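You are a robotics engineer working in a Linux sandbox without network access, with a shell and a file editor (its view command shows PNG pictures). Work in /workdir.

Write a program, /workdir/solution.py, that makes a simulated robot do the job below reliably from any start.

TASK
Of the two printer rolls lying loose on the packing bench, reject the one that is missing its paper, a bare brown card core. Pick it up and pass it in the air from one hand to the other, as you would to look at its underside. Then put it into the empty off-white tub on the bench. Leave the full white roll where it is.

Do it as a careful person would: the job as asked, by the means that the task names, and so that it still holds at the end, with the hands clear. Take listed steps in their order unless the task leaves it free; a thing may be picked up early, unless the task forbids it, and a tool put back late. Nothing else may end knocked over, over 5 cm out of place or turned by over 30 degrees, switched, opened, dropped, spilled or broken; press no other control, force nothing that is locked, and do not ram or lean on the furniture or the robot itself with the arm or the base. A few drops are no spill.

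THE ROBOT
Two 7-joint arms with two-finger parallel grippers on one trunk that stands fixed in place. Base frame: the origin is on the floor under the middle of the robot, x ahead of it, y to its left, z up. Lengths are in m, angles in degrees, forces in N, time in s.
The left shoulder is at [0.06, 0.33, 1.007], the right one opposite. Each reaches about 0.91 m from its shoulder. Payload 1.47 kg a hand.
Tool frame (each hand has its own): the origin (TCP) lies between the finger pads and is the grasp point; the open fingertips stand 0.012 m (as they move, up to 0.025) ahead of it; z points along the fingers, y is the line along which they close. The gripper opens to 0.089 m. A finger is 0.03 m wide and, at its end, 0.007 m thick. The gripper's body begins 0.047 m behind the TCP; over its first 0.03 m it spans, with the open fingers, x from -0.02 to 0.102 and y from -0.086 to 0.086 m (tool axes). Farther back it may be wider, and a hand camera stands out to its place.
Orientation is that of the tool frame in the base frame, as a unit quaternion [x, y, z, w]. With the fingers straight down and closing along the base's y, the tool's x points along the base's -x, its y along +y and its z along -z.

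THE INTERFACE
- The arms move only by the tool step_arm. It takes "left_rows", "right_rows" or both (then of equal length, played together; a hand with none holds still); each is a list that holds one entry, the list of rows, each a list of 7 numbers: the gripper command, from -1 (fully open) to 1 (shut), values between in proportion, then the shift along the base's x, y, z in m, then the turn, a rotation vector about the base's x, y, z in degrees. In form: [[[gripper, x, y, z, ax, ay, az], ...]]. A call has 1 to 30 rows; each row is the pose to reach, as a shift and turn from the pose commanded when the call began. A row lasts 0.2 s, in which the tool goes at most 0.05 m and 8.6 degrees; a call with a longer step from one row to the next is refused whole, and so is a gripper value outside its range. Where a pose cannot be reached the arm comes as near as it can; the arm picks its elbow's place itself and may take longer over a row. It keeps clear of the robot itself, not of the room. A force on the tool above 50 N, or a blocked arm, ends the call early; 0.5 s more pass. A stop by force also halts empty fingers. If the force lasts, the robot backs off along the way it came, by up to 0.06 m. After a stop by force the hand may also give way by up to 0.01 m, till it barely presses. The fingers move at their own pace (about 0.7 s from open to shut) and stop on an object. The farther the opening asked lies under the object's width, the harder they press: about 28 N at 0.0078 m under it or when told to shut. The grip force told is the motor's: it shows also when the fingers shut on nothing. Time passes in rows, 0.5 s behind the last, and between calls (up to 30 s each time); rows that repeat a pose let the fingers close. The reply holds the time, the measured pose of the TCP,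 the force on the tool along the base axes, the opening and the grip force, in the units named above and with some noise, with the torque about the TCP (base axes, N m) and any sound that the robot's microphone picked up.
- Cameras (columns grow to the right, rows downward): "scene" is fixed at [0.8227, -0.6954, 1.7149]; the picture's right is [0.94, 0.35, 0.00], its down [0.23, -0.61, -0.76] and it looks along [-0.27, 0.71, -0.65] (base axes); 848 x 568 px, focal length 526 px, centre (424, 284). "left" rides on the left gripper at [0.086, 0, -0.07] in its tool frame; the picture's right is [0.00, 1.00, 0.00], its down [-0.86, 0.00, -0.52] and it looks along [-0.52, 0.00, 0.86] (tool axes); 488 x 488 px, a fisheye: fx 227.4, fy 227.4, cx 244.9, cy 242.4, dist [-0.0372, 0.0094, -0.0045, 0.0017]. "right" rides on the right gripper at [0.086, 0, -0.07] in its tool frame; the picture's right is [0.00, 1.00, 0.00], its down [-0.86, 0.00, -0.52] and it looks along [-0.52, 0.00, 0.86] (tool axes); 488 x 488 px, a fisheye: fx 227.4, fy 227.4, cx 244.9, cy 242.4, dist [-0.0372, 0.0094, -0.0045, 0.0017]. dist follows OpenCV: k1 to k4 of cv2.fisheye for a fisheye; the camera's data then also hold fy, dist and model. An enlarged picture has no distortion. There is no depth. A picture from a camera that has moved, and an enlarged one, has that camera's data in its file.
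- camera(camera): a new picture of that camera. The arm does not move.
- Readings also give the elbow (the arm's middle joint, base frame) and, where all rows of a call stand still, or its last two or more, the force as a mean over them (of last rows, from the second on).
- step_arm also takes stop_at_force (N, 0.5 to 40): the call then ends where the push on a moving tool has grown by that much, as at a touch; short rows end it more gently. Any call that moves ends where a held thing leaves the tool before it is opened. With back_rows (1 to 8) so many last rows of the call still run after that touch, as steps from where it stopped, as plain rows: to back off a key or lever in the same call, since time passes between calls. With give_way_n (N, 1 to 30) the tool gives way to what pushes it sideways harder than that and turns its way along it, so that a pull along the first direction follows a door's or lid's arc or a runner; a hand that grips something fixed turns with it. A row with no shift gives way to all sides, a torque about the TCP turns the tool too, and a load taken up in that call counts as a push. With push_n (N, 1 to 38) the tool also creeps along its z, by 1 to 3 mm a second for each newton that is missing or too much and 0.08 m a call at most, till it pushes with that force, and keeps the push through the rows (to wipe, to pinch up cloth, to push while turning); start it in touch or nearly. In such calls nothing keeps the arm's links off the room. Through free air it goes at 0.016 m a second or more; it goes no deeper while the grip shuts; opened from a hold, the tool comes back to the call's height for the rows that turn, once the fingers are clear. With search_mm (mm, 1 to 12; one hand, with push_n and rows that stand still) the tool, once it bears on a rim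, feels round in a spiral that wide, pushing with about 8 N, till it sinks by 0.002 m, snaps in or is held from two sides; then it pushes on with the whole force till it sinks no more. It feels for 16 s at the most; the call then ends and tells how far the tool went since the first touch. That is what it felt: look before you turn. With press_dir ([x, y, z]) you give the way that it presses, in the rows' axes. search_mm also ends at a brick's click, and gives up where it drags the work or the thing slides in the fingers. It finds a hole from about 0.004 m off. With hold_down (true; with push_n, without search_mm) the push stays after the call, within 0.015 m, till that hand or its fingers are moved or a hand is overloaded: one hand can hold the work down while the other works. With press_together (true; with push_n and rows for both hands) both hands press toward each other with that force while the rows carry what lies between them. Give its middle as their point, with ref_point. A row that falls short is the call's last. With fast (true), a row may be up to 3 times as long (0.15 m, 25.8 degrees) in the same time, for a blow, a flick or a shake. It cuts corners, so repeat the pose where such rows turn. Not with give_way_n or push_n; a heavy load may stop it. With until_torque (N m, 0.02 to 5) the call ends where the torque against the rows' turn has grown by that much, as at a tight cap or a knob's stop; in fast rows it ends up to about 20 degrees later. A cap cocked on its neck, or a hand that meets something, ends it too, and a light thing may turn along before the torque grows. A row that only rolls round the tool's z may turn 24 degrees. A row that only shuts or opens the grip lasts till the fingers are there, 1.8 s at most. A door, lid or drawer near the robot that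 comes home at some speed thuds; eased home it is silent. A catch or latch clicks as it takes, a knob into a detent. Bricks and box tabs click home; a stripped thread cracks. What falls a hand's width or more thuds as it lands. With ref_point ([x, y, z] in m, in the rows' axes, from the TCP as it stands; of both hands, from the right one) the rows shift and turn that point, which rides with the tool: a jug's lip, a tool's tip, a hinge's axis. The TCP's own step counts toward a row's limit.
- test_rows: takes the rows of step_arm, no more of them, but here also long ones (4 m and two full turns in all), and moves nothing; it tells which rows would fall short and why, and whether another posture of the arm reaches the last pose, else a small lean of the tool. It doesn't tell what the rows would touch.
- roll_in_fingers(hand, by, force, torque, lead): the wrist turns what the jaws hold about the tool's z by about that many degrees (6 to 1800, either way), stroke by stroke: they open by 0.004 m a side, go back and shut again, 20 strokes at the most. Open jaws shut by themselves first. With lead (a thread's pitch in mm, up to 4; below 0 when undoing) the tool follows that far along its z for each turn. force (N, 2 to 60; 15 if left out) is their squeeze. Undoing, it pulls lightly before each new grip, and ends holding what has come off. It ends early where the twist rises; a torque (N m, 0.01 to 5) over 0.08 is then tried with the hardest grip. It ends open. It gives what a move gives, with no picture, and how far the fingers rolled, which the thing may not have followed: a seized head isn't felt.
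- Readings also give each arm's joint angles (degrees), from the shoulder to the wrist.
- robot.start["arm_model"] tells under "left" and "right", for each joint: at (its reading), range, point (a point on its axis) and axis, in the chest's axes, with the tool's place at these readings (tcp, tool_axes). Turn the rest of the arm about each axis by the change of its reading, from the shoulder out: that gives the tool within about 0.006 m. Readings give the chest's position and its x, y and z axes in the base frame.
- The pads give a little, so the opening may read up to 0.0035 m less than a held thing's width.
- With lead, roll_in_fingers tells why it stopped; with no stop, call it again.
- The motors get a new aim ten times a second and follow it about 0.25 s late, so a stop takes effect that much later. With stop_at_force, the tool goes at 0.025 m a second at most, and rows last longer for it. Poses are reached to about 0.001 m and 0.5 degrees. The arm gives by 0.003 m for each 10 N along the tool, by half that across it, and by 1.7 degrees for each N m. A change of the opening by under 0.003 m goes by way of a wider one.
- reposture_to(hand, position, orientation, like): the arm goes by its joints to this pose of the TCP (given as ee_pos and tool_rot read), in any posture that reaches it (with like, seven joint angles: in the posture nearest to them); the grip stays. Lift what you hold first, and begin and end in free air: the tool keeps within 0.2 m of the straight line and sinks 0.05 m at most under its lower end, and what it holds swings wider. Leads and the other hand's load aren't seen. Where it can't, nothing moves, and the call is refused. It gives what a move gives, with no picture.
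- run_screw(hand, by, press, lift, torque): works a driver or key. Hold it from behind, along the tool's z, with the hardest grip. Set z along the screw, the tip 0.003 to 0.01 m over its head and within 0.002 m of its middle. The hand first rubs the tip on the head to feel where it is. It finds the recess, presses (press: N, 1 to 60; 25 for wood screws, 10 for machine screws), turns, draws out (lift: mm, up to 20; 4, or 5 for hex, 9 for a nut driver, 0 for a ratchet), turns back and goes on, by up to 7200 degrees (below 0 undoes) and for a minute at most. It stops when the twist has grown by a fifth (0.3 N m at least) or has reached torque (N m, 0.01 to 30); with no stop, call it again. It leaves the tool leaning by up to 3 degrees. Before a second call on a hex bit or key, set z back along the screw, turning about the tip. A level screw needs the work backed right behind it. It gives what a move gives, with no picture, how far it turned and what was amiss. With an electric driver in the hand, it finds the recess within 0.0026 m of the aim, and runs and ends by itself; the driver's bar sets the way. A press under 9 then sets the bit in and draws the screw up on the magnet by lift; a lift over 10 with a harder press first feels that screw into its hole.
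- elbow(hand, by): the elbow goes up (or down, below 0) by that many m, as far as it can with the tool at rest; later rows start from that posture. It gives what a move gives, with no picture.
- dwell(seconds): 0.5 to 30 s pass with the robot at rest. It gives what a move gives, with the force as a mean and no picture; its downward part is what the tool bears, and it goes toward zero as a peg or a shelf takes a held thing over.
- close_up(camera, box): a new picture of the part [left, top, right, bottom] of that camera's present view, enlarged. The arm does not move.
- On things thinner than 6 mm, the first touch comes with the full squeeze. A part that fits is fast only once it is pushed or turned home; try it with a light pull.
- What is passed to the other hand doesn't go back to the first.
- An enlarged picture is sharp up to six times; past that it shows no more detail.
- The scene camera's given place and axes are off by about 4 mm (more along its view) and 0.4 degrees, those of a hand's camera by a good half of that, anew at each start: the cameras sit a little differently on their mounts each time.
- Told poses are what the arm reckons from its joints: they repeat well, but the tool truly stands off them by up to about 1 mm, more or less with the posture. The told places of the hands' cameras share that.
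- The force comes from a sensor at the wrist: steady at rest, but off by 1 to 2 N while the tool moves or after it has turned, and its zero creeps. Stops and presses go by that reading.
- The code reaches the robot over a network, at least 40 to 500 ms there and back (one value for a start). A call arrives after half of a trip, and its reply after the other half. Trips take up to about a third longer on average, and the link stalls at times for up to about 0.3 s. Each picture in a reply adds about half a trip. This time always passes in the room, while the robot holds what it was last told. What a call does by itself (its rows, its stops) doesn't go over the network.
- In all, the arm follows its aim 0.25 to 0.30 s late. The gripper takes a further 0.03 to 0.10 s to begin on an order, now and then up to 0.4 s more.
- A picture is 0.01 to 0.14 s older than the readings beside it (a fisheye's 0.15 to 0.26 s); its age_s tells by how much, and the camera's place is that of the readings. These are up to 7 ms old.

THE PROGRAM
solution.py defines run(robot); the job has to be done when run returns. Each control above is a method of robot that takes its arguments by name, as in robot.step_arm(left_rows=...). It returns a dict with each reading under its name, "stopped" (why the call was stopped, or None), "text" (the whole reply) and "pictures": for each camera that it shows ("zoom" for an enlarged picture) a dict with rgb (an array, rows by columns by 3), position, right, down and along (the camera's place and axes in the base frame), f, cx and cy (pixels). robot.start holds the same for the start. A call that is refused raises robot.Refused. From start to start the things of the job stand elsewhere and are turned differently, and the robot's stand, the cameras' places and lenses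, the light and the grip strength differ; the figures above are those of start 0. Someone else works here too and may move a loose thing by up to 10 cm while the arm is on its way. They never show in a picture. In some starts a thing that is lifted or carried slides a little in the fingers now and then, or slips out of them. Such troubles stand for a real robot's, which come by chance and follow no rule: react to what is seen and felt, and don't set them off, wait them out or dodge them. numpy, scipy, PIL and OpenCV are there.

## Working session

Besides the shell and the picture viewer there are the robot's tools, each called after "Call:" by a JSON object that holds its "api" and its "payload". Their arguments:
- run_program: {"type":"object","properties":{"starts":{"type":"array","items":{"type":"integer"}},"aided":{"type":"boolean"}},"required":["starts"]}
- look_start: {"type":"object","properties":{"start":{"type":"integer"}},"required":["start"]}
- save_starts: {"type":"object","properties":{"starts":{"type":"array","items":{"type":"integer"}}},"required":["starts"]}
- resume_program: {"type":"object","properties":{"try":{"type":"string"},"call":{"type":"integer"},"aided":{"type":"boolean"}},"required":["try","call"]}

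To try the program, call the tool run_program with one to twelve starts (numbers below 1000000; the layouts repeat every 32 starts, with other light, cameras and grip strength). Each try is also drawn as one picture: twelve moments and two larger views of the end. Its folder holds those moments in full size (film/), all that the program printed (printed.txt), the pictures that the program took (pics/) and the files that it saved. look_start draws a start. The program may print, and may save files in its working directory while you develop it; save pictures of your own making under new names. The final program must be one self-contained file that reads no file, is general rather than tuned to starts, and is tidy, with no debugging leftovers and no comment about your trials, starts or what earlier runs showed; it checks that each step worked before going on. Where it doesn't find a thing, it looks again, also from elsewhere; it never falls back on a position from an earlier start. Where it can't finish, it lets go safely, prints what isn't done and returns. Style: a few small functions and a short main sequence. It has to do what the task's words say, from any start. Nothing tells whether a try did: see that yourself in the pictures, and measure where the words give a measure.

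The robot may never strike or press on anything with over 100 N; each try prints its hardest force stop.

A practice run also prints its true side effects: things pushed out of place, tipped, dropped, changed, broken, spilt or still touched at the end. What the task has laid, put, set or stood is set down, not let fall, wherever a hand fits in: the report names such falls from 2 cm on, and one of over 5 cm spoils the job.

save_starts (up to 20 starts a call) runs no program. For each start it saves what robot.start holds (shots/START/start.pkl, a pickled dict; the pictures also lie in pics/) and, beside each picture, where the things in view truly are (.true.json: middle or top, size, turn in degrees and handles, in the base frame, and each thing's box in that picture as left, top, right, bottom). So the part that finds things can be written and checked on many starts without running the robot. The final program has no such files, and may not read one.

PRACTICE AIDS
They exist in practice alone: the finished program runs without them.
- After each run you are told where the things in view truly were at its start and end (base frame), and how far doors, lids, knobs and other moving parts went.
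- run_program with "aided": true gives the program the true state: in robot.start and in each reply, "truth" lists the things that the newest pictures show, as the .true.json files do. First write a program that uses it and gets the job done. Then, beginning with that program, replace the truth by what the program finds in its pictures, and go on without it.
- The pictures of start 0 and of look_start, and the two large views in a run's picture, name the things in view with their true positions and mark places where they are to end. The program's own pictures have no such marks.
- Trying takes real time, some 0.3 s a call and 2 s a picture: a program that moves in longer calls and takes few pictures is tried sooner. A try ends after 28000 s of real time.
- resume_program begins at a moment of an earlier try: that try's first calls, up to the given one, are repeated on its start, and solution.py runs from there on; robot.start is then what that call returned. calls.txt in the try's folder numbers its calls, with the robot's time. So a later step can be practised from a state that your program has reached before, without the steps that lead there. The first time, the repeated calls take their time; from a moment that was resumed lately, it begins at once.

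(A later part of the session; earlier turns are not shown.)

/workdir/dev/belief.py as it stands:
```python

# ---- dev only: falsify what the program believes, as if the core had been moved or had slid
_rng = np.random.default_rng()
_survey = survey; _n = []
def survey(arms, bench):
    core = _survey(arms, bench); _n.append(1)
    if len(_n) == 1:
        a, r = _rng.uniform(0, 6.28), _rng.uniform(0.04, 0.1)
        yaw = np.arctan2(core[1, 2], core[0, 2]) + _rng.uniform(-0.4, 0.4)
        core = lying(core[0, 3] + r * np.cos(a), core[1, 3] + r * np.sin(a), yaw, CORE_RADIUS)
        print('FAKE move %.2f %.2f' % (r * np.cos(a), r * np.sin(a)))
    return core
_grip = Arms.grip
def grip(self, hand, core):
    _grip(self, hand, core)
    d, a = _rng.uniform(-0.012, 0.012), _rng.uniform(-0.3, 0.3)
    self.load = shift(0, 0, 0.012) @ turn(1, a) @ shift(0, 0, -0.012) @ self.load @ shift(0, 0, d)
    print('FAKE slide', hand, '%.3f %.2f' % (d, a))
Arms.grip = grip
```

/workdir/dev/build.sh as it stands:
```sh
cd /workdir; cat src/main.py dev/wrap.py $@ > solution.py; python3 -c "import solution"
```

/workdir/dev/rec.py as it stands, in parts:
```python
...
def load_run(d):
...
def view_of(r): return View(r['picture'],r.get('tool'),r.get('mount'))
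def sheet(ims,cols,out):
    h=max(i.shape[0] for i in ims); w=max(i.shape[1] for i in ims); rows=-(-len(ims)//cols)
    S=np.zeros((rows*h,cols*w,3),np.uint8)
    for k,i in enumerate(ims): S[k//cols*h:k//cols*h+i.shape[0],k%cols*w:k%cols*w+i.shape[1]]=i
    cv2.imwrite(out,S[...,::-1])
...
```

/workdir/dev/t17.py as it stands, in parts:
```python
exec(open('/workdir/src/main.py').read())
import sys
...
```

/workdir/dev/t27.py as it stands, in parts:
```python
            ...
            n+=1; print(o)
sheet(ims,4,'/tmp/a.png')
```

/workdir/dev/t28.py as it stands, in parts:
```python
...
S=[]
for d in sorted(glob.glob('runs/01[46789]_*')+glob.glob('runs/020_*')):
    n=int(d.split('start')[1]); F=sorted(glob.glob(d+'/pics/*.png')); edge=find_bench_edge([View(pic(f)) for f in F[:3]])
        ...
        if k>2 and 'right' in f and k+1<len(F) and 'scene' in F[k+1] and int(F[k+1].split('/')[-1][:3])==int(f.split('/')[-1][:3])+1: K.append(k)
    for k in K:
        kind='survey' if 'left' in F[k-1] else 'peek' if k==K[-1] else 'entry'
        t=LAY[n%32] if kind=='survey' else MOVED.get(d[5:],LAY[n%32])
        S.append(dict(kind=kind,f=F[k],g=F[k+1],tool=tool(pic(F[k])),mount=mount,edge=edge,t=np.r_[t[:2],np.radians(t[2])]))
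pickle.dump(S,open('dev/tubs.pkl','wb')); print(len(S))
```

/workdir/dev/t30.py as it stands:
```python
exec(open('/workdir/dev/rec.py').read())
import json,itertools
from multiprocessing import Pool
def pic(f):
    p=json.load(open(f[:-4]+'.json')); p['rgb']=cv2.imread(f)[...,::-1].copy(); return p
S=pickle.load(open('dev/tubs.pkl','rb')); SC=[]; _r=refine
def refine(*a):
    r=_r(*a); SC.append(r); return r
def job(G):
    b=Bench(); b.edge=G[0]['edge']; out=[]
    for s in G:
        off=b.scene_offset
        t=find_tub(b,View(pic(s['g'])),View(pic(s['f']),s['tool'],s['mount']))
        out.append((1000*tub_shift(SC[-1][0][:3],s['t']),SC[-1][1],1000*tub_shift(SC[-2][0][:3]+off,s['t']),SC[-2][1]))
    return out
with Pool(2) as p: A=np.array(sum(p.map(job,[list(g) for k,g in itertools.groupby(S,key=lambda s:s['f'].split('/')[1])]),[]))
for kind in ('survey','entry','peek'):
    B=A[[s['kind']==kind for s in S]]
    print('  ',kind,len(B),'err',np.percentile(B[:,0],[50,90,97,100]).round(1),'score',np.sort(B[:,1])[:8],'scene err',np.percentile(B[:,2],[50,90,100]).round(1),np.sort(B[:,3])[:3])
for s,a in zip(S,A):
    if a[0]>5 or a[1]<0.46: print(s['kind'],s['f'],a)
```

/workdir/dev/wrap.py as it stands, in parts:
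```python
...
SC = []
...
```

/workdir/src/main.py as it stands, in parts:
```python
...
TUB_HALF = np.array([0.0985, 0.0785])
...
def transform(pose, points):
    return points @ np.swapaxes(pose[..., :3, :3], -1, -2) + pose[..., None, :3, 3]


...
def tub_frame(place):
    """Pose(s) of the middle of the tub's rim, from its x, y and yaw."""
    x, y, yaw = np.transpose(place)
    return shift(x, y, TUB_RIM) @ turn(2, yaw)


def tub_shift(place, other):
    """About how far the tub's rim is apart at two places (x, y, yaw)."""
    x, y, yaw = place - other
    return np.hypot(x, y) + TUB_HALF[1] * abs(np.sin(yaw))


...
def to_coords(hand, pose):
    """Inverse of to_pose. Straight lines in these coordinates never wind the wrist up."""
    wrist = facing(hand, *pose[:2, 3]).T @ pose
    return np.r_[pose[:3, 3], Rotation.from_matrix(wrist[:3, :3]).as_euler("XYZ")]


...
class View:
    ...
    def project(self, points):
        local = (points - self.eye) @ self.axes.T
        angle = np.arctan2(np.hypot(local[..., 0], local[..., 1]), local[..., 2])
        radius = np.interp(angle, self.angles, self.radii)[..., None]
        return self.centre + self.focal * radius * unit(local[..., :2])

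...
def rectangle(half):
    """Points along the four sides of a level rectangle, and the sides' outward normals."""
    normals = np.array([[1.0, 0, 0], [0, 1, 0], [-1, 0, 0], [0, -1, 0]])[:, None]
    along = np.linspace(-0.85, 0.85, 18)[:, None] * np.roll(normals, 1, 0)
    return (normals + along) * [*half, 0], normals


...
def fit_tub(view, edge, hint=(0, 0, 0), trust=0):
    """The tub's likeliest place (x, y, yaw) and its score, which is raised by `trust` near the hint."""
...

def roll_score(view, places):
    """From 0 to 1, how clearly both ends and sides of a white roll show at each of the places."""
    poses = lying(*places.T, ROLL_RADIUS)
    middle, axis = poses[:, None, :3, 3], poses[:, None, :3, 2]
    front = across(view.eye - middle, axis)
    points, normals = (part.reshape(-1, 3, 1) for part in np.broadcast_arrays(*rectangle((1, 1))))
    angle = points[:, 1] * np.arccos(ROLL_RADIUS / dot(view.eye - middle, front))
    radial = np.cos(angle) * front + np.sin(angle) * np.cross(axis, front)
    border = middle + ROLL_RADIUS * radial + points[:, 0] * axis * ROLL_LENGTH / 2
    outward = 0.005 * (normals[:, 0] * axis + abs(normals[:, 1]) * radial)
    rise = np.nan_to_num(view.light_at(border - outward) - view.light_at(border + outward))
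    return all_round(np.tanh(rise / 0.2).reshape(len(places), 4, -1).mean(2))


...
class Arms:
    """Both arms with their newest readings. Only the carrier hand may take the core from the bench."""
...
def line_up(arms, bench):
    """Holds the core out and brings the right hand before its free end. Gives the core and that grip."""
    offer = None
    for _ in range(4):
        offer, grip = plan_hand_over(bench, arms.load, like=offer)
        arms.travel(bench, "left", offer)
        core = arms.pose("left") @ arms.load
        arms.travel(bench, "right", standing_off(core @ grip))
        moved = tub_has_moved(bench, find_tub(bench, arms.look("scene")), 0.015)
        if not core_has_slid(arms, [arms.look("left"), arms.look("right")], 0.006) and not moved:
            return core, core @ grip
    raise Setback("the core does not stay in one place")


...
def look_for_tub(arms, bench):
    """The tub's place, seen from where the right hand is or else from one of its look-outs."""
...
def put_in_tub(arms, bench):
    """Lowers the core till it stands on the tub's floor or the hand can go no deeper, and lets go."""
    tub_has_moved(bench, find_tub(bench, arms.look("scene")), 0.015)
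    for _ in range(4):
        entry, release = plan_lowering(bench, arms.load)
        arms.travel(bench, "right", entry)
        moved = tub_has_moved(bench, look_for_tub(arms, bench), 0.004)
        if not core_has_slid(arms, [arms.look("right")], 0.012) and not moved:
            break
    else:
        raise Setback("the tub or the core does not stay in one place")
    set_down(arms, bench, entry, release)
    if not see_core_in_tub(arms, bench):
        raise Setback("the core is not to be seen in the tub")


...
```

```bash
cd /workdir && for s in 70008 70010 70014; do echo == $s; tail -n +5 runs/021_start$s/log.txt | cut -c1-75; done; python3 - <<'E'
s=open('/workdir/dev/belief.py').read()
s=s[:s.index('_survey = survey')]+s[s.index('_grip = Arms.grip'):]+'''
_ft = find_tub; _m = []
def find_tub(bench, scene, near=None):
    r = _ft(bench, scene, near) if near else _ft(bench, scene)
    if near: _m.append(1)
    return None if near and len(_m) == 2 else r
'''
open('/workdir/dev/belief2.py','w').write(s)
E
bash dev/build.sh dev/belief2.py
```

```text
== 70008
 40.7 tub1: tub err[-4, -2, 0] s=[0.71]
 40.7 held1: core err[0, -1, 0, 0] slid=0.002 misfit=0.0
 57.9 tub1: tub err[-4, -2, 0] s=[0.64]
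 57.9 held2: core err[1, 0, 0, 0] slid=0.002 misfit=0.001
 78.3 tub1: tub err[-4, -2, 0] s=[0.68]
 78.3 lower: gap=0.008
 85.7 tub2: tub err[3, -3, 3] s=[0.62 0.53]
 85.7 held1: core err[-1, -1, 1, -1] slid=0.002 misfit=0.001
 85.7 lower: gap=0.018
 93.0 tub2: tub err[1, 0, 0] s=[0.64 0.62]
 93.0 held1: core err[0, -1, 1, -1] slid=0.003 misfit=0.001
 93.0 lower: gap=0.017
101.2 tub2: tub err[-1, 0, 1] s=[0.68 0.77]
101.2 held1: core err[0, -2, 0, -2] slid=0.002 misfit=0.001
123.6 tub2: tub err[-1, 0, 0] s=[0.7  0.95]
123.6 peek: ok=1
== 70010
 36.5 tub1: tub err[-2, -4, 0] s=[0.64]
 36.5 held1: core err[0, -1, 1, 0] slid=0.002 misfit=0.0
 53.5 tub1: tub err[-2, -4, 0] s=[0.64]
 53.5 held2: core err[0, 0, 1, 0] slid=0.001 misfit=0.0
 71.0 tub1: tub err[-2, -4, 0] s=[0.63]
 71.0 lower: gap=0.003
 79.1 tub2: tub err[1, 0, 1] s=[0.55 0.48]
 79.1 held1: core err[-1, 1, 2, -1] slid=0.0 misfit=0.0
 79.1 lower: gap=0.001
 84.1 tub2: tub err[1, -1, 1] s=[0.58 0.65]
 84.1 held1: core err[0, 1, 1, 0] slid=0.001 misfit=0.0
106.9 tub2: tub err[0, -1, 0] s=[0.62 0.84]
106.9 peek: ok=1
== 70014
 34.1 tub1: tub err[-2, 0, 0] s=[0.69]
 34.1 held1: core err[0, 0, 0, 0] slid=0.0 misfit=0.0
 52.8 tub1: tub err[-3, 0, 0] s=[0.47]
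 52.8 held2: core err[-1, 1, -1, 0] slid=0.006 misfit=0.001
 60.5 tub1: tub err[-2, 0, 0] s=[0.49]
 60.5 held2: core err[-1, 2, 0, -1] slid=0.0 misfit=0.001
 77.1 tub1: tub err[-2, 0, 0] s=[0.5]
 77.1 lower: gap=0.001
 84.7 tub2: tub err[0, 1, 0] s=[0.63 0.94]
 84.7 held1: core err[-1, 0, 1, -10] slid=0.002 misfit=0.001
104.7 tub2: tub err[0, 0, 0] s=[0.68 1.1 ]
104.7 peek: ok=1
```

Call:
{"api": "run_program", "payload": {"starts": [24,26,29,5,7,11], "aided": true}}

```text
start 24: the program ran to its end; ended at 126 s after 46 calls; force stops 0; side effects: none; picture: runs/022_start24/film.png
truly, at the start (base frame, m): spent card core middle [0.724, 0.214, 0.895], turned -90.0 degrees; white tub middle [0.775, 0.011, 0.98], turned 45.0 degrees
truly, at the end (base frame, m): spent card core middle [0.792, 0.035, 0.936], turned -16.0 degrees; white tub middle [0.775, 0.011, 0.98], turned 45.0 degrees; paper roll middle [0.72, 0.414, 0.92], turned -90.0 degrees
truly, parts that move: print button slides from 0 (shut) to 5 (open) mm: -0 at the start, -0 to -0 on the way, -0 at the end; printer lid turns from 0 (shut) to 100 (open) degrees: -0 at the start, -0 to -0 on the way, -0 at the end
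FAKE slide left -0.009 0.25
FAKE slide right -0.001 -0.01
Done: the core was passed from hand to hand and is in the tub.
t 126 cpu 33

start 26: the program ran to its end; ended at 150 s after 48 calls; force stops 0; side effects: none; picture: runs/022_start26/film.png
truly, at the start (base frame, m): spent card core middle [0.662, 0.273, 0.895], turned -175.0 degrees; white tub middle [0.745, 0.026, 0.98], turned -97.0 degrees
truly, at the end (base frame, m): spent card core middle [0.75, 0.025, 0.936], turned 82.0 degrees; white tub middle [0.745, 0.026, 0.98], turned -97.0 degrees; paper roll middle [0.67, 0.523, 0.92], turned -90.0 degrees
truly, parts that move: print button slides from 0 (shut) to 5 (open) mm: -0 at the start, -0 to -0 on the way, -0 at the end; printer lid turns from 0 (shut) to 100 (open) degrees: -0 at the start, -0 to -0 on the way, -0 at the end; start button slides from 0 (shut) to 5 (open) mm: -0 at the start, -0 to -0 on the way, -0 at the end; main switch turns from 0 (shut) to 90 (open) degrees: 90 at the start, 90 to 90 on the way, 90 at the end
FAKE slide left -0.011 0.26
FAKE slide right -0.004 0.19
Done: the core was passed from hand to hand and is in the tub.
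t 150 cpu 34

start 29: the program ran to its end; ended at 267 s after 119 calls; force stops 0; side effects: none; picture: runs/022_start29/film.png
truly, at the start (base frame, m): spent card core middle [0.777, 0.28, 0.895], turned 13.0 degrees; white tub middle [0.808, -0.058, 0.98], turned 75.0 degrees
truly, at the end (base frame, m): spent card core middle [0.791, -0.01, 0.934], turned -115.0 degrees; white tub middle [0.808, -0.058, 0.98], turned 75.0 degrees; paper roll middle [0.82, 0.483, 0.92], turned -90.0 degrees
truly, parts that move: kitchen scale tare button slides from 0 (shut) to 2 (open) mm: -0 at the start, -0 to -0 on the way, -0 at the end; print button slides from 0 (shut) to 5 (open) mm: -0 at the start, -0 to -0 on the way, -0 at the end; printer lid turns from 0 (shut) to 100 (open) degrees: -0 at the start, -0 to -0 on the way, -0 at the end; start button slides from 0 (shut) to 5 (open) mm: -0 at the start, -0 to -0 on the way, -0 at the end
FAKE slide left 0.009 0.25
FAKE slide right 0.003 -0.19
Setback: the tub or the core does not stay in one place.
Setback: the tub or the core does not stay in one place.
Setback: the tub or the core does not stay in one place.
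Setback: the tub or the core does not stay in one place.
Done: the core was passed from hand to hand and is in the tub.
t 267 cpu 119

start 5: the program ran to its end; ended at 156 s after 56 calls; force stops 0; side effects: none; picture: runs/022_start5/film.png
truly, at the start (base frame, m): spent card core middle [0.834, 0.248, 0.895], turned 151.0 degrees; white tub middle [0.814, -0.004, 0.98], turned -104.0 degrees
truly, at the end (base frame, m): spent card core middle [0.797, 0.018, 0.936], turned 74.0 degrees; white tub middle [0.814, -0.004, 0.98], turned -104.0 degrees; paper roll middle [0.82, 0.384, 0.92], turned -90.0 degrees
truly, parts that move: print button slides from 0 (shut) to 5 (open) mm: -0 at the start, -0 to -0 on the way, -0 at the end; printer lid turns from 0 (shut) to 100 (open) degrees: -0 at the start, -0 to -0 on the way, -0 at the end; kitchen scale tare button slides from 0 (shut) to 2 (open) mm: -0 at the start, -0 to -0 on the way, -0 at the end
FAKE slide left -0.008 -0.11
FAKE slide right 0.005 -0.22
Done: the core was passed from hand to hand and is in the tub.
t 156 cpu 47

start 7: the program ran to its end; ended at 131 s after 52 calls; force stops 0; side effects: none; picture: runs/022_start7/film.png
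truly, at the start (base frame, m): spent card core middle [0.675, 0.347, 0.895], turned -152.0 degrees; white tub middle [0.808, 0.006, 0.98], turned -150.0 degrees
truly, at the end (base frame, m): spent card core middle [0.811, 0.079, 0.936], turned -92.0 degrees; white tub middle [0.853, 0.088, 0.98], turned -150.0 degrees; paper roll middle [0.72, 0.496, 0.92], turned -90.0 degrees
truly, parts that move: print button slides from 0 (shut) to 5 (open) mm: -0 at the start, -0 to -0 on the way, -0 at the end; printer lid turns from 0 (shut) to 100 (open) degrees: -0 at the start, -0 to -0 on the way, -0 at the end; start button slides from 0 (shut) to 5 (open) mm: -0 at the start, -0 to -0 on the way, -0 at the end
FAKE slide left -0.003 0.04
FAKE slide right 0.004 0.24
117.9 right None ['heard: thud']
Done: the core was passed from hand to hand and is in the tub.
t 131 cpu 41

start 11: the program ran to its end; ended at 143 s after 57 calls; force stops 0; side effects: none; picture: runs/022_start11/film.png
truly, at the start (base frame, m): spent card core middle [0.609, 0.32, 0.895], turned 104.0 degrees; white tub middle [0.685, 0.028, 0.98], turned 99.0 degrees
truly, at the end (base frame, m): spent card core middle [0.687, 0.077, 0.936], turned -106.0 degrees; white tub middle [0.685, 0.028, 0.98], turned 99.0 degrees; paper roll middle [0.729, 0.45, 0.92], turned -90.0 degrees
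truly, parts that move: print button slides from 0 (shut) to 5 (open) mm: -0 at the start, -0 to -0 on the way, -0 at the end; kitchen scale tare button slides from 0 (shut) to 2 (open) mm: -0 at the start, -0 to -0 on the way, -0 at the end; printer lid turns from 0 (shut) to 100 (open) degrees: -0 at the start, -0 to -0 on the way, -0 at the end; start button slides from 0 (shut) to 5 (open) mm: -0 at the start, -0 to -0 on the way, -0 at the end
FAKE slide left 0.012 0.06
FAKE slide right 0.002 0.23
Done: the core was passed from hand to hand and is in the tub.
t 143 cpu 44
```

```bash
cd /workdir && grep -v "lower" runs/022_start29/log.txt | sed -n 10,36p | cut -c1-75; grep lower runs/022_start7/log.txt; cat > dev/t18.py <<'E'
exec(open('/workdir/dev/rec.py').read())
R=[r for r in load_run('runs/022_start29') if r['camera']=='right' and r['holds']][3::2][:8]
ims=[]
for r in R:
    v=view_of(r); im=r['picture']['rgb'].copy(); t=np.r_[0.808,-0.058,np.radians(75)]
    for q in v.project(transform(tub_frame(t),rectangle(TUB_HALF)[0].reshape(-1,3)))[::3]: cv2.circle(im,tuple(np.int32(q)),1,(255,0,0),-1)
    cv2.putText(im,str(r['t']),(120,150),0,0.6,(255,255,0),1); ims.append(im[120:420,70:420]); print(r['t'],to_coords('right',r['tool']))
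sheet(ims,4,'/tmp/a.png')
E
OMP_NUM_THREADS=1 python3 dev/t18.py
```

```text
 87.1 tub2: tub err[0, 1, 0] s=[0.49 0.56]
 94.6 tub2: tub err[-1, -2, 0] s=[0.6  0.76]
 94.6 held1: core err[0, 0, 2, 1] slid=0.018 misfit=0.001
103.6 tub2: tub err[-2, 5, 0] s=[0.53 0.52]
103.6 held1: core err[0, 0, 7, 0] slid=0.003 misfit=0.001
110.5 tub2: tub err[1, -1, 0] s=[0.56 0.76]
110.5 held1: core err[1, 1, 6, -1] slid=0.003 misfit=0.001
118.4 tub2: tub err[-2, 6, 0] s=[0.52 0.52]
118.4 held1: core err[-1, 0, 6, 0] slid=0.004 misfit=0.001
118.4 tub1: tub err[1, -1, 0] s=[0.52]
129.7 tub2: tub err[0, 2, 0] s=[0.58 0.7 ]
129.7 held1: core err[0, 5, 3, -3] slid=0.004 misfit=0.003
138.3 tub2: tub err[2, -2, 0] s=[0.54 0.55]
138.3 held1: core err[-1, -1, 5, 0] slid=0.003 misfit=0.001
144.9 tub2: tub err[-2, 6, 0] s=[0.52 0.52]
144.9 held1: core err[-1, -1, 6, 0] slid=0.004 misfit=0.001
151.9 tub2: tub err[0, 0, 0] s=[0.56 0.69]
151.9 held1: core err[1, 1, 7, 2] slid=0.006 misfit=0.001
151.9 tub1: tub err[0, 0, 0] s=[0.57]
161.9 tub2: tub err[1, -4, 1] s=[0.53 0.52]
161.9 held1: core err[-1, 0, 8, 0] slid=0.005 misfit=0.0
169.8 tub2: tub err[-3, 4, 0] s=[0.53 0.52]
169.8 held1: core err[-1, 0, 7, 0] slid=0.005 misfit=0.0
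175.6 tub2: tub err[1, -1, 0] s=[0.52 0.53]
175.6 held1: core err[-1, 0, 8, 0] slid=0.006 misfit=0.001
181.7 tub2: tub err[2, -5, 0] s=[0.53 0.51]
181.7 held1: core err[-1, 0, 9, 0] slid=0.005 misfit=0.001
 82.3 lower: gap=0.084
 97.3 lower: gap=0.079
103.6 [ 0.81 -0.02  1.2  -0.26  0.96  0.35]
110.5 [ 0.78 -0.11  1.21 -0.1   0.75 -0.05]
118.4 [ 0.81 -0.02  1.19 -0.26  0.96  0.35]
129.7 [ 0.71 -0.02  1.24 -0.4   0.67 -0.43]
138.3 [ 0.81 -0.01  1.19 -0.27  0.97  0.35]
144.9 [ 0.81 -0.02  1.19 -0.25  0.96  0.32]
151.9 [ 0.76 -0.12  1.24 -0.    0.72  0.15]
161.9 [ 0.81 -0.02  1.2  -0.27  0.96  0.36]
```

View /tmp/a.png

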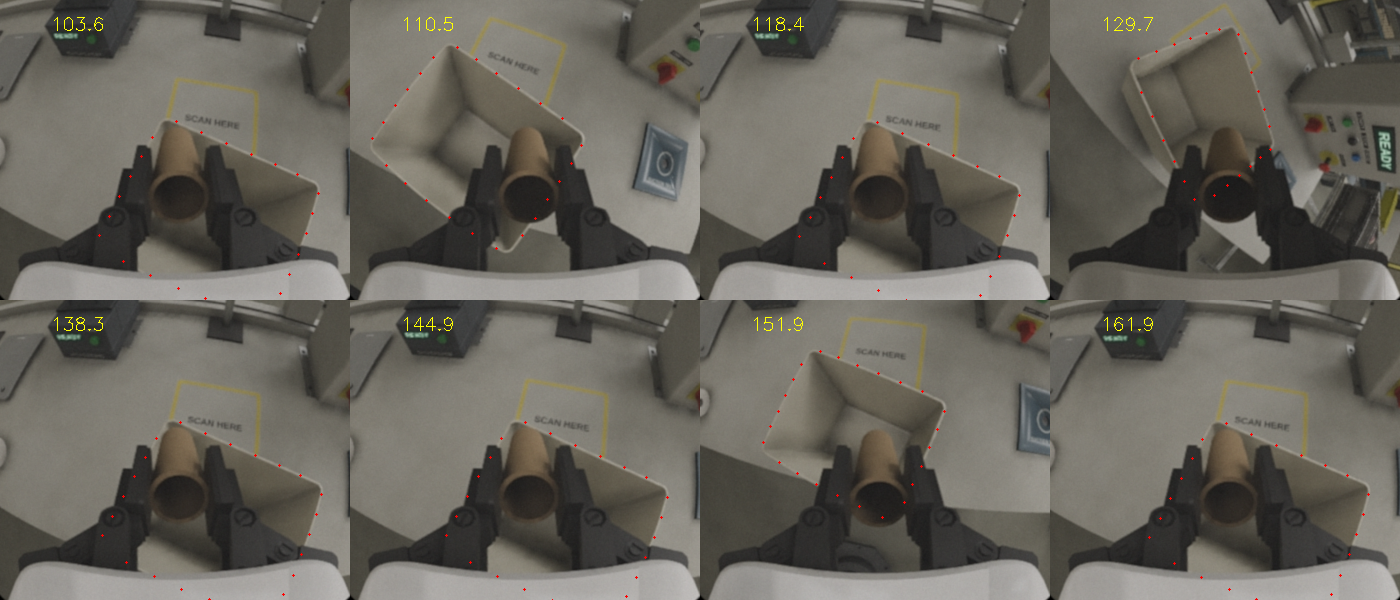

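```bash
cd /workdir && python3 - <<'E'
s=open('src/main.py').read()
def rep(a,b):
    global s
    assert s.count(a)==1,(s.count(a),a)
    s=s.replace(a,b)
def between(a,b,new):
    global s
    i=s.index(a); j=s.index(b,i); s=s[:i]+new+s[j:]
between('def find_tub(','def roll_score(','''def find_tub(bench, scene, near=None):
    """The tub's place (x, y, yaw), or None.

    A near view is more exact and tells how far the scene camera is off. Once that is known,
    the scene camera outweighs a near view that shows little of the rim.
    """
    rough, score = fit_tub(scene, bench.edge)
    place = rough + bench.scene_offset
    if near is not None:
        fine, fine_score = fit_tub(near, bench.edge, place, trust=max(score - 0.25, 0))
        if fine_score > score + 0.1 or not bench.scene_offset.any():
            place, score = fine, fine_score
            if score > 0.6 and tub_shift(fine, rough) < 0.045:
                bench.scene_offset = fine - rough
    return place if score > 0.43 else None


''')
rep('''    for _ in range(4):
        entry, release''','''    for tolerance in (0.004, 0.006, 0.008, 0.01):
        entry, release''')
rep("look_for_tub(arms, bench), 0.004)","look_for_tub(arms, bench), tolerance)")
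open('src/main.py','w').write(s)
t=open('dev/t28.py').read().replace("runs/020_*","runs/02[012]_*").replace("MOVED={","MOVED={'022_start7':(0.853,0.088,-150),")
t=t.replace("    for k in K:\n","    new=d[5:8]>'020'\n    if new: K=K[:1]+[k for k,f in enumerate(F) if k>K[0]+1 and 'right' in f and 'scene' in F[k-1] and int(F[k-1].split('/')[-1][:3])==int(f.split('/')[-1][:3])-1]+K[-1:]\n    for k in K:\n").replace("g=F[k+1]","g=F[k-1 if new and kind=='entry' else k+1]")
open('dev/t28.py','w').write(t)
t=open('dev/t30.py').read().replace("1000*tub_shift(SC[-1][0][:3],s['t']),","-1 if t is None else 1000*tub_shift(t,s['t']),").replace("a[0]>5 or a[1]<0.46","a[0]>4.5 or a[0]<0 or (a[2]>7 and s['kind']!='survey')")
open('dev/t30.py','w').write(t)
E
OMP_NUM_THREADS=1 python3 dev/t28.py && OMP_NUM_THREADS=1 python3 dev/t30.py
```

```text
32 0.0011746379996811906
319
Still running in the background as job /tmp/bash_jobs.1000/59e040da7eb4 (pid 6500).
```

```bash
cat /tmp/bash_jobs.1000/59e040da7eb4/stdout /tmp/bash_jobs.1000/59e040da7eb4/stderr
```

```text
32 0.0011746379996811906
319
   survey 81 err [2.5 3.7 4.5 4.8] score [0.7  0.74 0.74 0.75 0.75 0.75 0.76 0.76] scene err [ 7.  12.2 29.8] [0.49 0.5  0.52]
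   entry 157 err [2.4 3.8 4.7 4.9] score [0.48 0.48 0.48 0.48 0.49 0.49 0.51 0.51] scene err [ 2.5  4.3 17.2] [0.41 0.42 0.42]
   peek 81 err [1.5 2.8 3.  3.7] score [0.74 0.81 0.84 0.84 0.84 0.85 0.85 0.86] scene err [2.4 3.8 7.2] [0.37 0.44 0.49]
survey runs/019_start5002/pics/008_right.png [4.79 0.89 4.81 0.61]
entry runs/019_start5002/pics/038_right.png [4.81 0.75 4.76 0.57]
entry runs/019_start5003/pics/049_right.png [2.39 0.89 7.67 0.68]
entry runs/019_start5011/pics/040_right.png [ 3.58  0.78 17.16  0.61]
entry runs/020_start70006/pics/040_right.png [4.67 0.8  3.1  0.58]
survey runs/020_start70010/pics/008_right.png [4.58 0.74 5.74 0.64]
entry runs/020_start70010/pics/039_right.png [4.72 0.53 4.72 0.6 ]
entry runs/020_start70010/pics/043_right.png [4.89 0.49 4.89 0.56]
entry runs/020_start70010/pics/046_right.png [4.5  0.48 4.5  0.56]
entry runs/020_start70010/pics/052_right.png [4.51 0.49 4.51 0.56]
entry runs/020_start70010/pics/055_right.png [4.89 0.48 4.89 0.56]
entry runs/020_start70010/pics/059_right.png [4.75 0.7  4.75 0.6 ]
entry runs/020_start70010/pics/063_right.png [4.91 0.63 4.91 0.61]
peek runs/021_start5003/pics/055_right.png [2.4  0.94 7.17 0.61]
survey runs/021_start70010/pics/008_right.png [4.62 0.74 5.75 0.64]
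entry runs/021_start70010/pics/040_right.png [4.53 0.48 4.53 0.55]
entry runs/021_start70010/pics/044_right.png [4.55 0.65 4.55 0.58]
```

```bash
cd /workdir && cp src/main.py solution.py && python3 -c "import solution" && md5sum solution.py && awk 'length>110{print NR": "length}' solution.py; grep -cE "open\(|pickle|truth|DBG" solution.py; python3 -c "print(128000%32, 256012%32, 512024%32)"
```

```text
5587e3d437858e415ca35340f0c42504  solution.py
0
0 12 24
```

Call:
{"api": "run_program", "payload": {"starts": [128000,128001,128002,128003,128004,128005,128006,128007,128008,128009,128010,128011]}}

```text
start 128000: the program ran to its end; ended at 113 s after 41 calls; force stops 0; side effects: none; picture: runs/023_start128000/film.png
truly, at the start (base frame, m): spent card core middle [0.829, 0.23, 0.895], turned 58.0 degrees; white tub middle [0.749, -0.226, 0.98], turned -152.0 degrees
truly, at the end (base frame, m): spent card core middle [0.772, -0.214, 0.936], turned -111.0 degrees; white tub middle [0.749, -0.226, 0.98], turned -152.0 degrees; paper roll middle [0.821, 0.4, 0.92], turned -90.0 degrees
truly, parts that move: print button slides from 0 (shut) to 5 (open) mm: -0 at the start, -0 to -0 on the way, -0 at the end; printer lid turns from 0 (shut) to 100 (open) degrees: -0 at the start, -0 to -0 on the way, -0 at the end; main switch turns from 0 (shut) to 90 (open) degrees: 90 at the start, 90 to 90 on the way, 90 at the end; start button slides from 0 (shut) to 5 (open) mm: -0 at the start, -0 to -0 on the way, -0 at the end; stop button slides from 0 (shut) to 5 (open) mm: -0 at the start, -0 to -0 on the way, -0 at the end
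Done: the core was passed from hand to hand and is in the tub.

start 128001: the program ran to its end; ended at 106 s after 40 calls; force stops 0; side effects: none; picture: runs/023_start128001/film.png
truly, at the start (base frame, m): spent card core middle [0.681, 0.368, 0.895], turned -4.0 degrees; white tub middle [0.707, -0.176, 0.98], turned 163.0 degrees
truly, at the end (base frame, m): spent card core middle [0.728, -0.18, 0.936], turned -51.0 degrees; white tub middle [0.707, -0.176, 0.98], turned 163.0 degrees; paper roll middle [0.58, 0.45, 0.92], turned -90.0 degrees
truly, parts that move: print button slides from 0 (shut) to 5 (open) mm: -0 at the start, -0 to -0 on the way, -0 at the end; kitchen scale tare button slides from 0 (shut) to 2 (open) mm: -0 at the start, -0 to -0 on the way, -0 at the end; printer lid turns from 0 (shut) to 100 (open) degrees: -0 at the start, -0 to -0 on the way, -0 at the end; start button slides from 0 (shut) to 5 (open) mm: -0 at the start, -0 to -0 on the way, -0 at the end; main switch turns from 0 (shut) to 90 (open) degrees: 90 at the start, 90 to 90 on the way, 90 at the end; stop button slides from 0 (shut) to 5 (open) mm: -0 at the start, -0 to -0 on the way, -0 at the end; reset button slides from 0 (shut) to 5 (open) mm: -0 at the start, -0 to -0 on the way, -0 at the end; emergency stop button slides from 0 (shut) to 13 (open) mm: 0 at the start, 0 to 0 on the way, 0 at the end
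Done: the core was passed from hand to hand and is in the tub.

start 128002: the program ran to its end; ended at 117 s after 44 calls; force stops 0; side effects: none; picture: runs/023_start128002/film.png
truly, at the start (base frame, m): spent card core middle [0.655, 0.206, 0.895], turned 63.0 degrees; white tub middle [0.832, -0.048, 0.98], turned 45.0 degrees
truly, at the end (base frame, m): spent card core middle [0.82, -0.1, 0.936], turned 21.0 degrees; white tub middle [0.832, -0.048, 0.98], turned 45.0 degrees; paper roll middle [0.72, 0.358, 0.92], turned -90.0 degrees
truly, parts that move: print button slides from 0 (shut) to 5 (open) mm: -0 at the start, -0 to -0 on the way, -0 at the end; printer lid turns from 0 (shut) to 100 (open) degrees: -0 at the start, -0 to -0 on the way, -0 at the end; start button slides from 0 (shut) to 5 (open) mm: -0 at the start, -0 to -0 on the way, -0 at the end; main switch turns from 0 (shut) to 90 (open) degrees: 90 at the start, 90 to 90 on the way, 90 at the end
Done: the core was passed from hand to hand and is in the tub.

start 128003: the program ran to its end; ended at 120 s after 42 calls; force stops 0; side effects: none; picture: runs/023_start128003/film.png
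truly, at the start (base frame, m): spent card core middle [0.579, 0.196, 0.895], turned -56.0 degrees; white tub middle [0.582, -0.175, 0.98], turned 78.0 degrees
truly, at the end (base frame, m): spent card core middle [0.609, -0.151, 0.936], turned 159.0 degrees; white tub middle [0.582, -0.175, 0.98], turned 78.0 degrees; paper roll middle [0.654, 0.35, 0.92], turned -90.0 degrees
truly, parts that move: print button slides from 0 (shut) to 5 (open) mm: -0 at the start, -0 to -0 on the way, -0 at the end; kitchen scale tare button slides from 0 (shut) to 2 (open) mm: -0 at the start, -0 to -0 on the way, -0 at the end; printer lid turns from 0 (shut) to 100 (open) degrees: -0 at the start, -0 to -0 on the way, -0 at the end; start button slides from 0 (shut) to 5 (open) mm: -0 at the start, -0 to -0 on the way, -0 at the end; main switch turns from 0 (shut) to 90 (open) degrees: 90 at the start, 90 to 90 on the way, 90 at the end
Done: the core was passed from hand to hand and is in the tub.

start 128004: the program ran to its end; ended at 105 s after 40 calls; force stops 0; side effects: none; picture: runs/023_start128004/film.png
truly, at the start (base frame, m): spent card core middle [0.732, 0.232, 0.895], turned 0.0 degrees; white tub middle [0.74, -0.183, 0.98], turned -84.0 degrees
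truly, at the end (base frame, m): spent card core middle [0.75, -0.133, 0.936], turned 46.0 degrees; white tub middle [0.74, -0.183, 0.98], turned -84.0 degrees; paper roll middle [0.622, 0.4, 0.92], turned -90.0 degrees
truly, parts that move: print button slides from 0 (shut) to 5 (open) mm: -0 at the start, -0 to -0 on the way, -0 at the end; kitchen scale tare button slides from 0 (shut) to 2 (open) mm: -0 at the start, -0 to -0 on the way, -0 at the end; printer lid turns from 0 (shut) to 100 (open) degrees: -0 at the start, -0 to -0 on the way, -0 at the end; start button slides from 0 (shut) to 5 (open) mm: -0 at the start, -0 to -0 on the way, -0 at the end; stop button slides from 0 (shut) to 5 (open) mm: -0 at the start, -0 to -0 on the way, -0 at the end; main switch turns from 0 (shut) to 90 (open) degrees: 90 at the start, 90 to 90 on the way, 90 at the end; reset button slides from 0 (shut) to 5 (open) mm: -0 at the start, -0 to -0 on the way, -0 at the end; emergency stop button slides from 0 (shut) to 13 (open) mm: 0 at the start, 0 to 0 on the way, 0 at the end
Done: the core was passed from hand to hand and is in the tub.

start 128005: the program ran to its end; ended at 129 s after 50 calls; force stops 0; side effects: none; picture: runs/023_start128005/film.png
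truly, at the start (base frame, m): spent card core middle [0.834, 0.248, 0.895], turned 151.0 degrees; white tub middle [0.814, -0.004, 0.98], turned -104.0 degrees
truly, at the end (base frame, m): spent card core middle [0.799, 0.01, 0.936], turned 171.0 degrees; white tub middle [0.814, -0.004, 0.98], turned -104.0 degrees; paper roll middle [0.82, 0.384, 0.92], turned -90.0 degrees
truly, parts that move: print button slides from 0 (shut) to 5 (open) mm: -0 at the start, -0 to -0 on the way, -0 at the end; printer lid turns from 0 (shut) to 100 (open) degrees: -0 at the start, -0 to -0 on the way, -0 at the end; kitchen scale tare button slides from 0 (shut) to 2 (open) mm: -0 at the start, -0 to -0 on the way, -0 at the end
Done: the core was passed from hand to hand and is in the tub.

start 128006: the program ran to its end; ended at 109 s after 40 calls; force stops 0; side effects: none; picture: runs/023_start128006/film.png
truly, at the start (base frame, m): spent card core middle [0.714, 0.194, 0.895], turned -16.0 degrees; white tub middle [0.683, -0.334, 0.98], turned -165.0 degrees
truly, at the end (base frame, m): spent card core middle [0.706, -0.329, 0.936], turned 53.0 degrees; white tub middle [0.683, -0.334, 0.98], turned -165.0 degrees; paper roll middle [0.689, 0.3, 0.92], turned -90.0 degrees
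truly, parts that move: print button slides from 0 (shut) to 5 (open) mm: -0 at the start, -0 to -0 on the way, -0 at the end; kitchen scale tare button slides from 0 (shut) to 2 (open) mm: -0 at the start, -0 to -0 on the way, -0 at the end; printer lid turns from 0 (shut) to 100 (open) degrees: -0 at the start, -0 to -0 on the way, -0 at the end; start button slides from 0 (shut) to 5 (open) mm: -0 at the start, -0 to -0 on the way, -0 at the end; stop button slides from 0 (shut) to 5 (open) mm: -0 at the start, -0 to -0 on the way, -0 at the end; main switch turns from 0 (shut) to 90 (open) degrees: 90 at the start, 90 to 90 on the way, 90 at the end; reset button slides from 0 (shut) to 5 (open) mm: -0 at the start, -0 to -0 on the way, -0 at the end; emergency stop button slides from 0 (shut) to 13 (open) mm: 0 at the start, 0 to 0 on the way, 0 at the end
Done: the core was passed from hand to hand and is in the tub.

start 128007: the program ran to its end; ended at 103 s after 40 calls; force stops 0; side effects: none; picture: runs/023_start128007/film.png
truly, at the start (base frame, m): spent card core middle [0.675, 0.347, 0.895], turned -152.0 degrees; white tub middle [0.808, 0.006, 0.98], turned -150.0 degrees
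truly, at the end (base frame, m): spent card core middle [0.771, -0.031, 0.936], turned -108.0 degrees; white tub middle [0.808, 0.006, 0.98], turned -150.0 degrees; paper roll middle [0.72, 0.496, 0.92], turned -90.0 degrees
truly, parts that move: kitchen scale tare button slides from 0 (shut) to 2 (open) mm: -0 at the start, -0 to -0 on the way, -0 at the end; print button slides from 0 (shut) to 5 (open) mm: -0 at the start, -0 to -0 on the way, -0 at the end; printer lid turns from 0 (shut) to 100 (open) degrees: -0 at the start, -0 to -0 on the way, -0 at the end; start button slides from 0 (shut) to 5 (open) mm: -0 at the start, -0 to -0 on the way, -0 at the end; stop button slides from 0 (shut) to 5 (open) mm: -0 at the start, -0 to -0 on the way, -0 at the end; main switch turns from 0 (shut) to 90 (open) degrees: 90 at the start, 90 to 90 on the way, 90 at the end
Done: the core was passed from hand to hand and is in the tub.

start 128008: the program ran to its end; ended at 106 s after 40 calls; force stops 0; side effects: none; picture: runs/023_start128008/film.png
truly, at the start (base frame, m): spent card core middle [0.625, 0.185, 0.895], turned 34.0 degrees; white tub middle [0.667, -0.081, 0.98], turned 118.0 degrees
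truly, at the end (base frame, m): spent card core middle [0.661, -0.034, 0.936], turned 19.0 degrees; white tub middle [0.667, -0.081, 0.98], turned 118.0 degrees; paper roll middle [0.64, 0.35, 0.92], turned -90.0 degrees
truly, parts that move: print button slides from 0 (shut) to 5 (open) mm: -0 at the start, -0 to -0 on the way, -0 at the end; printer lid turns from 0 (shut) to 100 (open) degrees: -0 at the start, -0 to -0 on the way, -0 at the end; kitchen scale tare button slides from 0 (shut) to 2 (open) mm: -0 at the start, -0 to -0 on the way, -0 at the end
Done: the core was passed from hand to hand and is in the tub.

start 128009: the program ran to its end; ended at 113 s after 41 calls; force stops 0; side effects: none; picture: runs/023_start128009/film.png
truly, at the start (base frame, m): spent card core middle [0.665, 0.16, 0.895], turned 138.0 degrees; white tub middle [0.79, -0.217, 0.98], turned -102.0 degrees
truly, at the end (base frame, m): spent card core middle [0.809, -0.201, 0.936], turned -62.0 degrees; white tub middle [0.79, -0.217, 0.98], turned -102.0 degrees; paper roll middle [0.773, 0.3, 0.92], turned -90.0 degrees
truly, parts that move: print button slides from 0 (shut) to 5 (open) mm: -0 at the start, -0 to -0 on the way, -0 at the end; kitchen scale tare button slides from 0 (shut) to 2 (open) mm: -0 at the start, -0 to -0 on the way, -0 at the end; printer lid turns from 0 (shut) to 100 (open) degrees: -0 at the start, -0 to -0 on the way, -0 at the end; start button slides from 0 (shut) to 5 (open) mm: -0 at the start, -0 to -0 on the way, -0 at the end; stop button slides from 0 (shut) to 5 (open) mm: -0 at the start, -0 to -0 on the way, -0 at the end; main switch turns from 0 (shut) to 90 (open) degrees: 90 at the start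, 90 to 90 on the way, 90 at the end
Done: the core was passed from hand to hand and is in the tub.

start 128010: the program ran to its end; ended at 129 s after 44 calls; force stops 0; side effects: none; picture: runs/023_start128010/film.png
truly, at the start (base frame, m): spent card core middle [0.765, 0.198, 0.895], turned -14.0 degrees; white tub middle [0.824, -0.336, 0.98], turned -26.0 degrees
truly, at the end (base frame, m): spent card core middle [0.843, -0.341, 0.936], turned -62.0 degrees; white tub middle [0.824, -0.336, 0.98], turned -26.0 degrees; paper roll middle [0.826, 0.3, 0.92], turned -90.0 degrees
truly, parts that move: print button slides from 0 (shut) to 5 (open) mm: -0 at the start, -0 to -0 on the way, -0 at the end; kitchen scale tare button slides from 0 (shut) to 2 (open) mm: -0 at the start, -0 to -0 on the way, -0 at the end; printer lid turns from 0 (shut) to 100 (open) degrees: -0 at the start, -0 to -0 on the way, -0 at the end; start button slides from 0 (shut) to 5 (open) mm: -0 at the start, -0 to -0 on the way, -0 at the end; main switch turns from 0 (shut) to 90 (open) degrees: 90 at the start, 90 to 90 on the way, 90 at the end; emergency stop button slides from 0 (shut) to 13 (open) mm: 0 at the start, 0 to 0 on the way, 0 at the end; stop button slides from 0 (shut) to 5 (open) mm: -0 at the start, -0 to -0 on the way, -0 at the end; reset button slides from 0 (shut) to 5 (open) mm: -0 at the start, -0 to -0 on the way, -0 at the end
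Done: the core was passed from hand to hand and is in the tub.

start 128011: the program ran to its end; ended at 122 s after 49 calls; force stops 0; side effects: none; picture: runs/023_start128011/film.png
truly, at the start (base frame, m): spent card core middle [0.609, 0.32, 0.895], turned 104.0 degrees; white tub middle [0.685, 0.028, 0.98], turned 99.0 degrees
truly, at the end (base frame, m): spent card core middle [0.698, 0.053, 0.936], turned 93.0 degrees; white tub middle [0.685, 0.028, 0.98], turned 99.0 degrees; paper roll middle [0.729, 0.45, 0.92], turned -90.0 degrees
truly, parts that move: print button slides from 0 (shut) to 5 (open) mm: -0 at the start, -0 to -0 on the way, -0 at the end; kitchen scale tare button slides from 0 (shut) to 2 (open) mm: -0 at the start, -0 to -0 on the way, -0 at the end; printer lid turns from 0 (shut) to 100 (open) degrees: -0 at the start, -0 to -0 on the way, -0 at the end; start button slides from 0 (shut) to 5 (open) mm: -0 at the start, -0 to -0 on the way, -0 at the end
Done: the core was passed from hand to hand and is in the tub.
```

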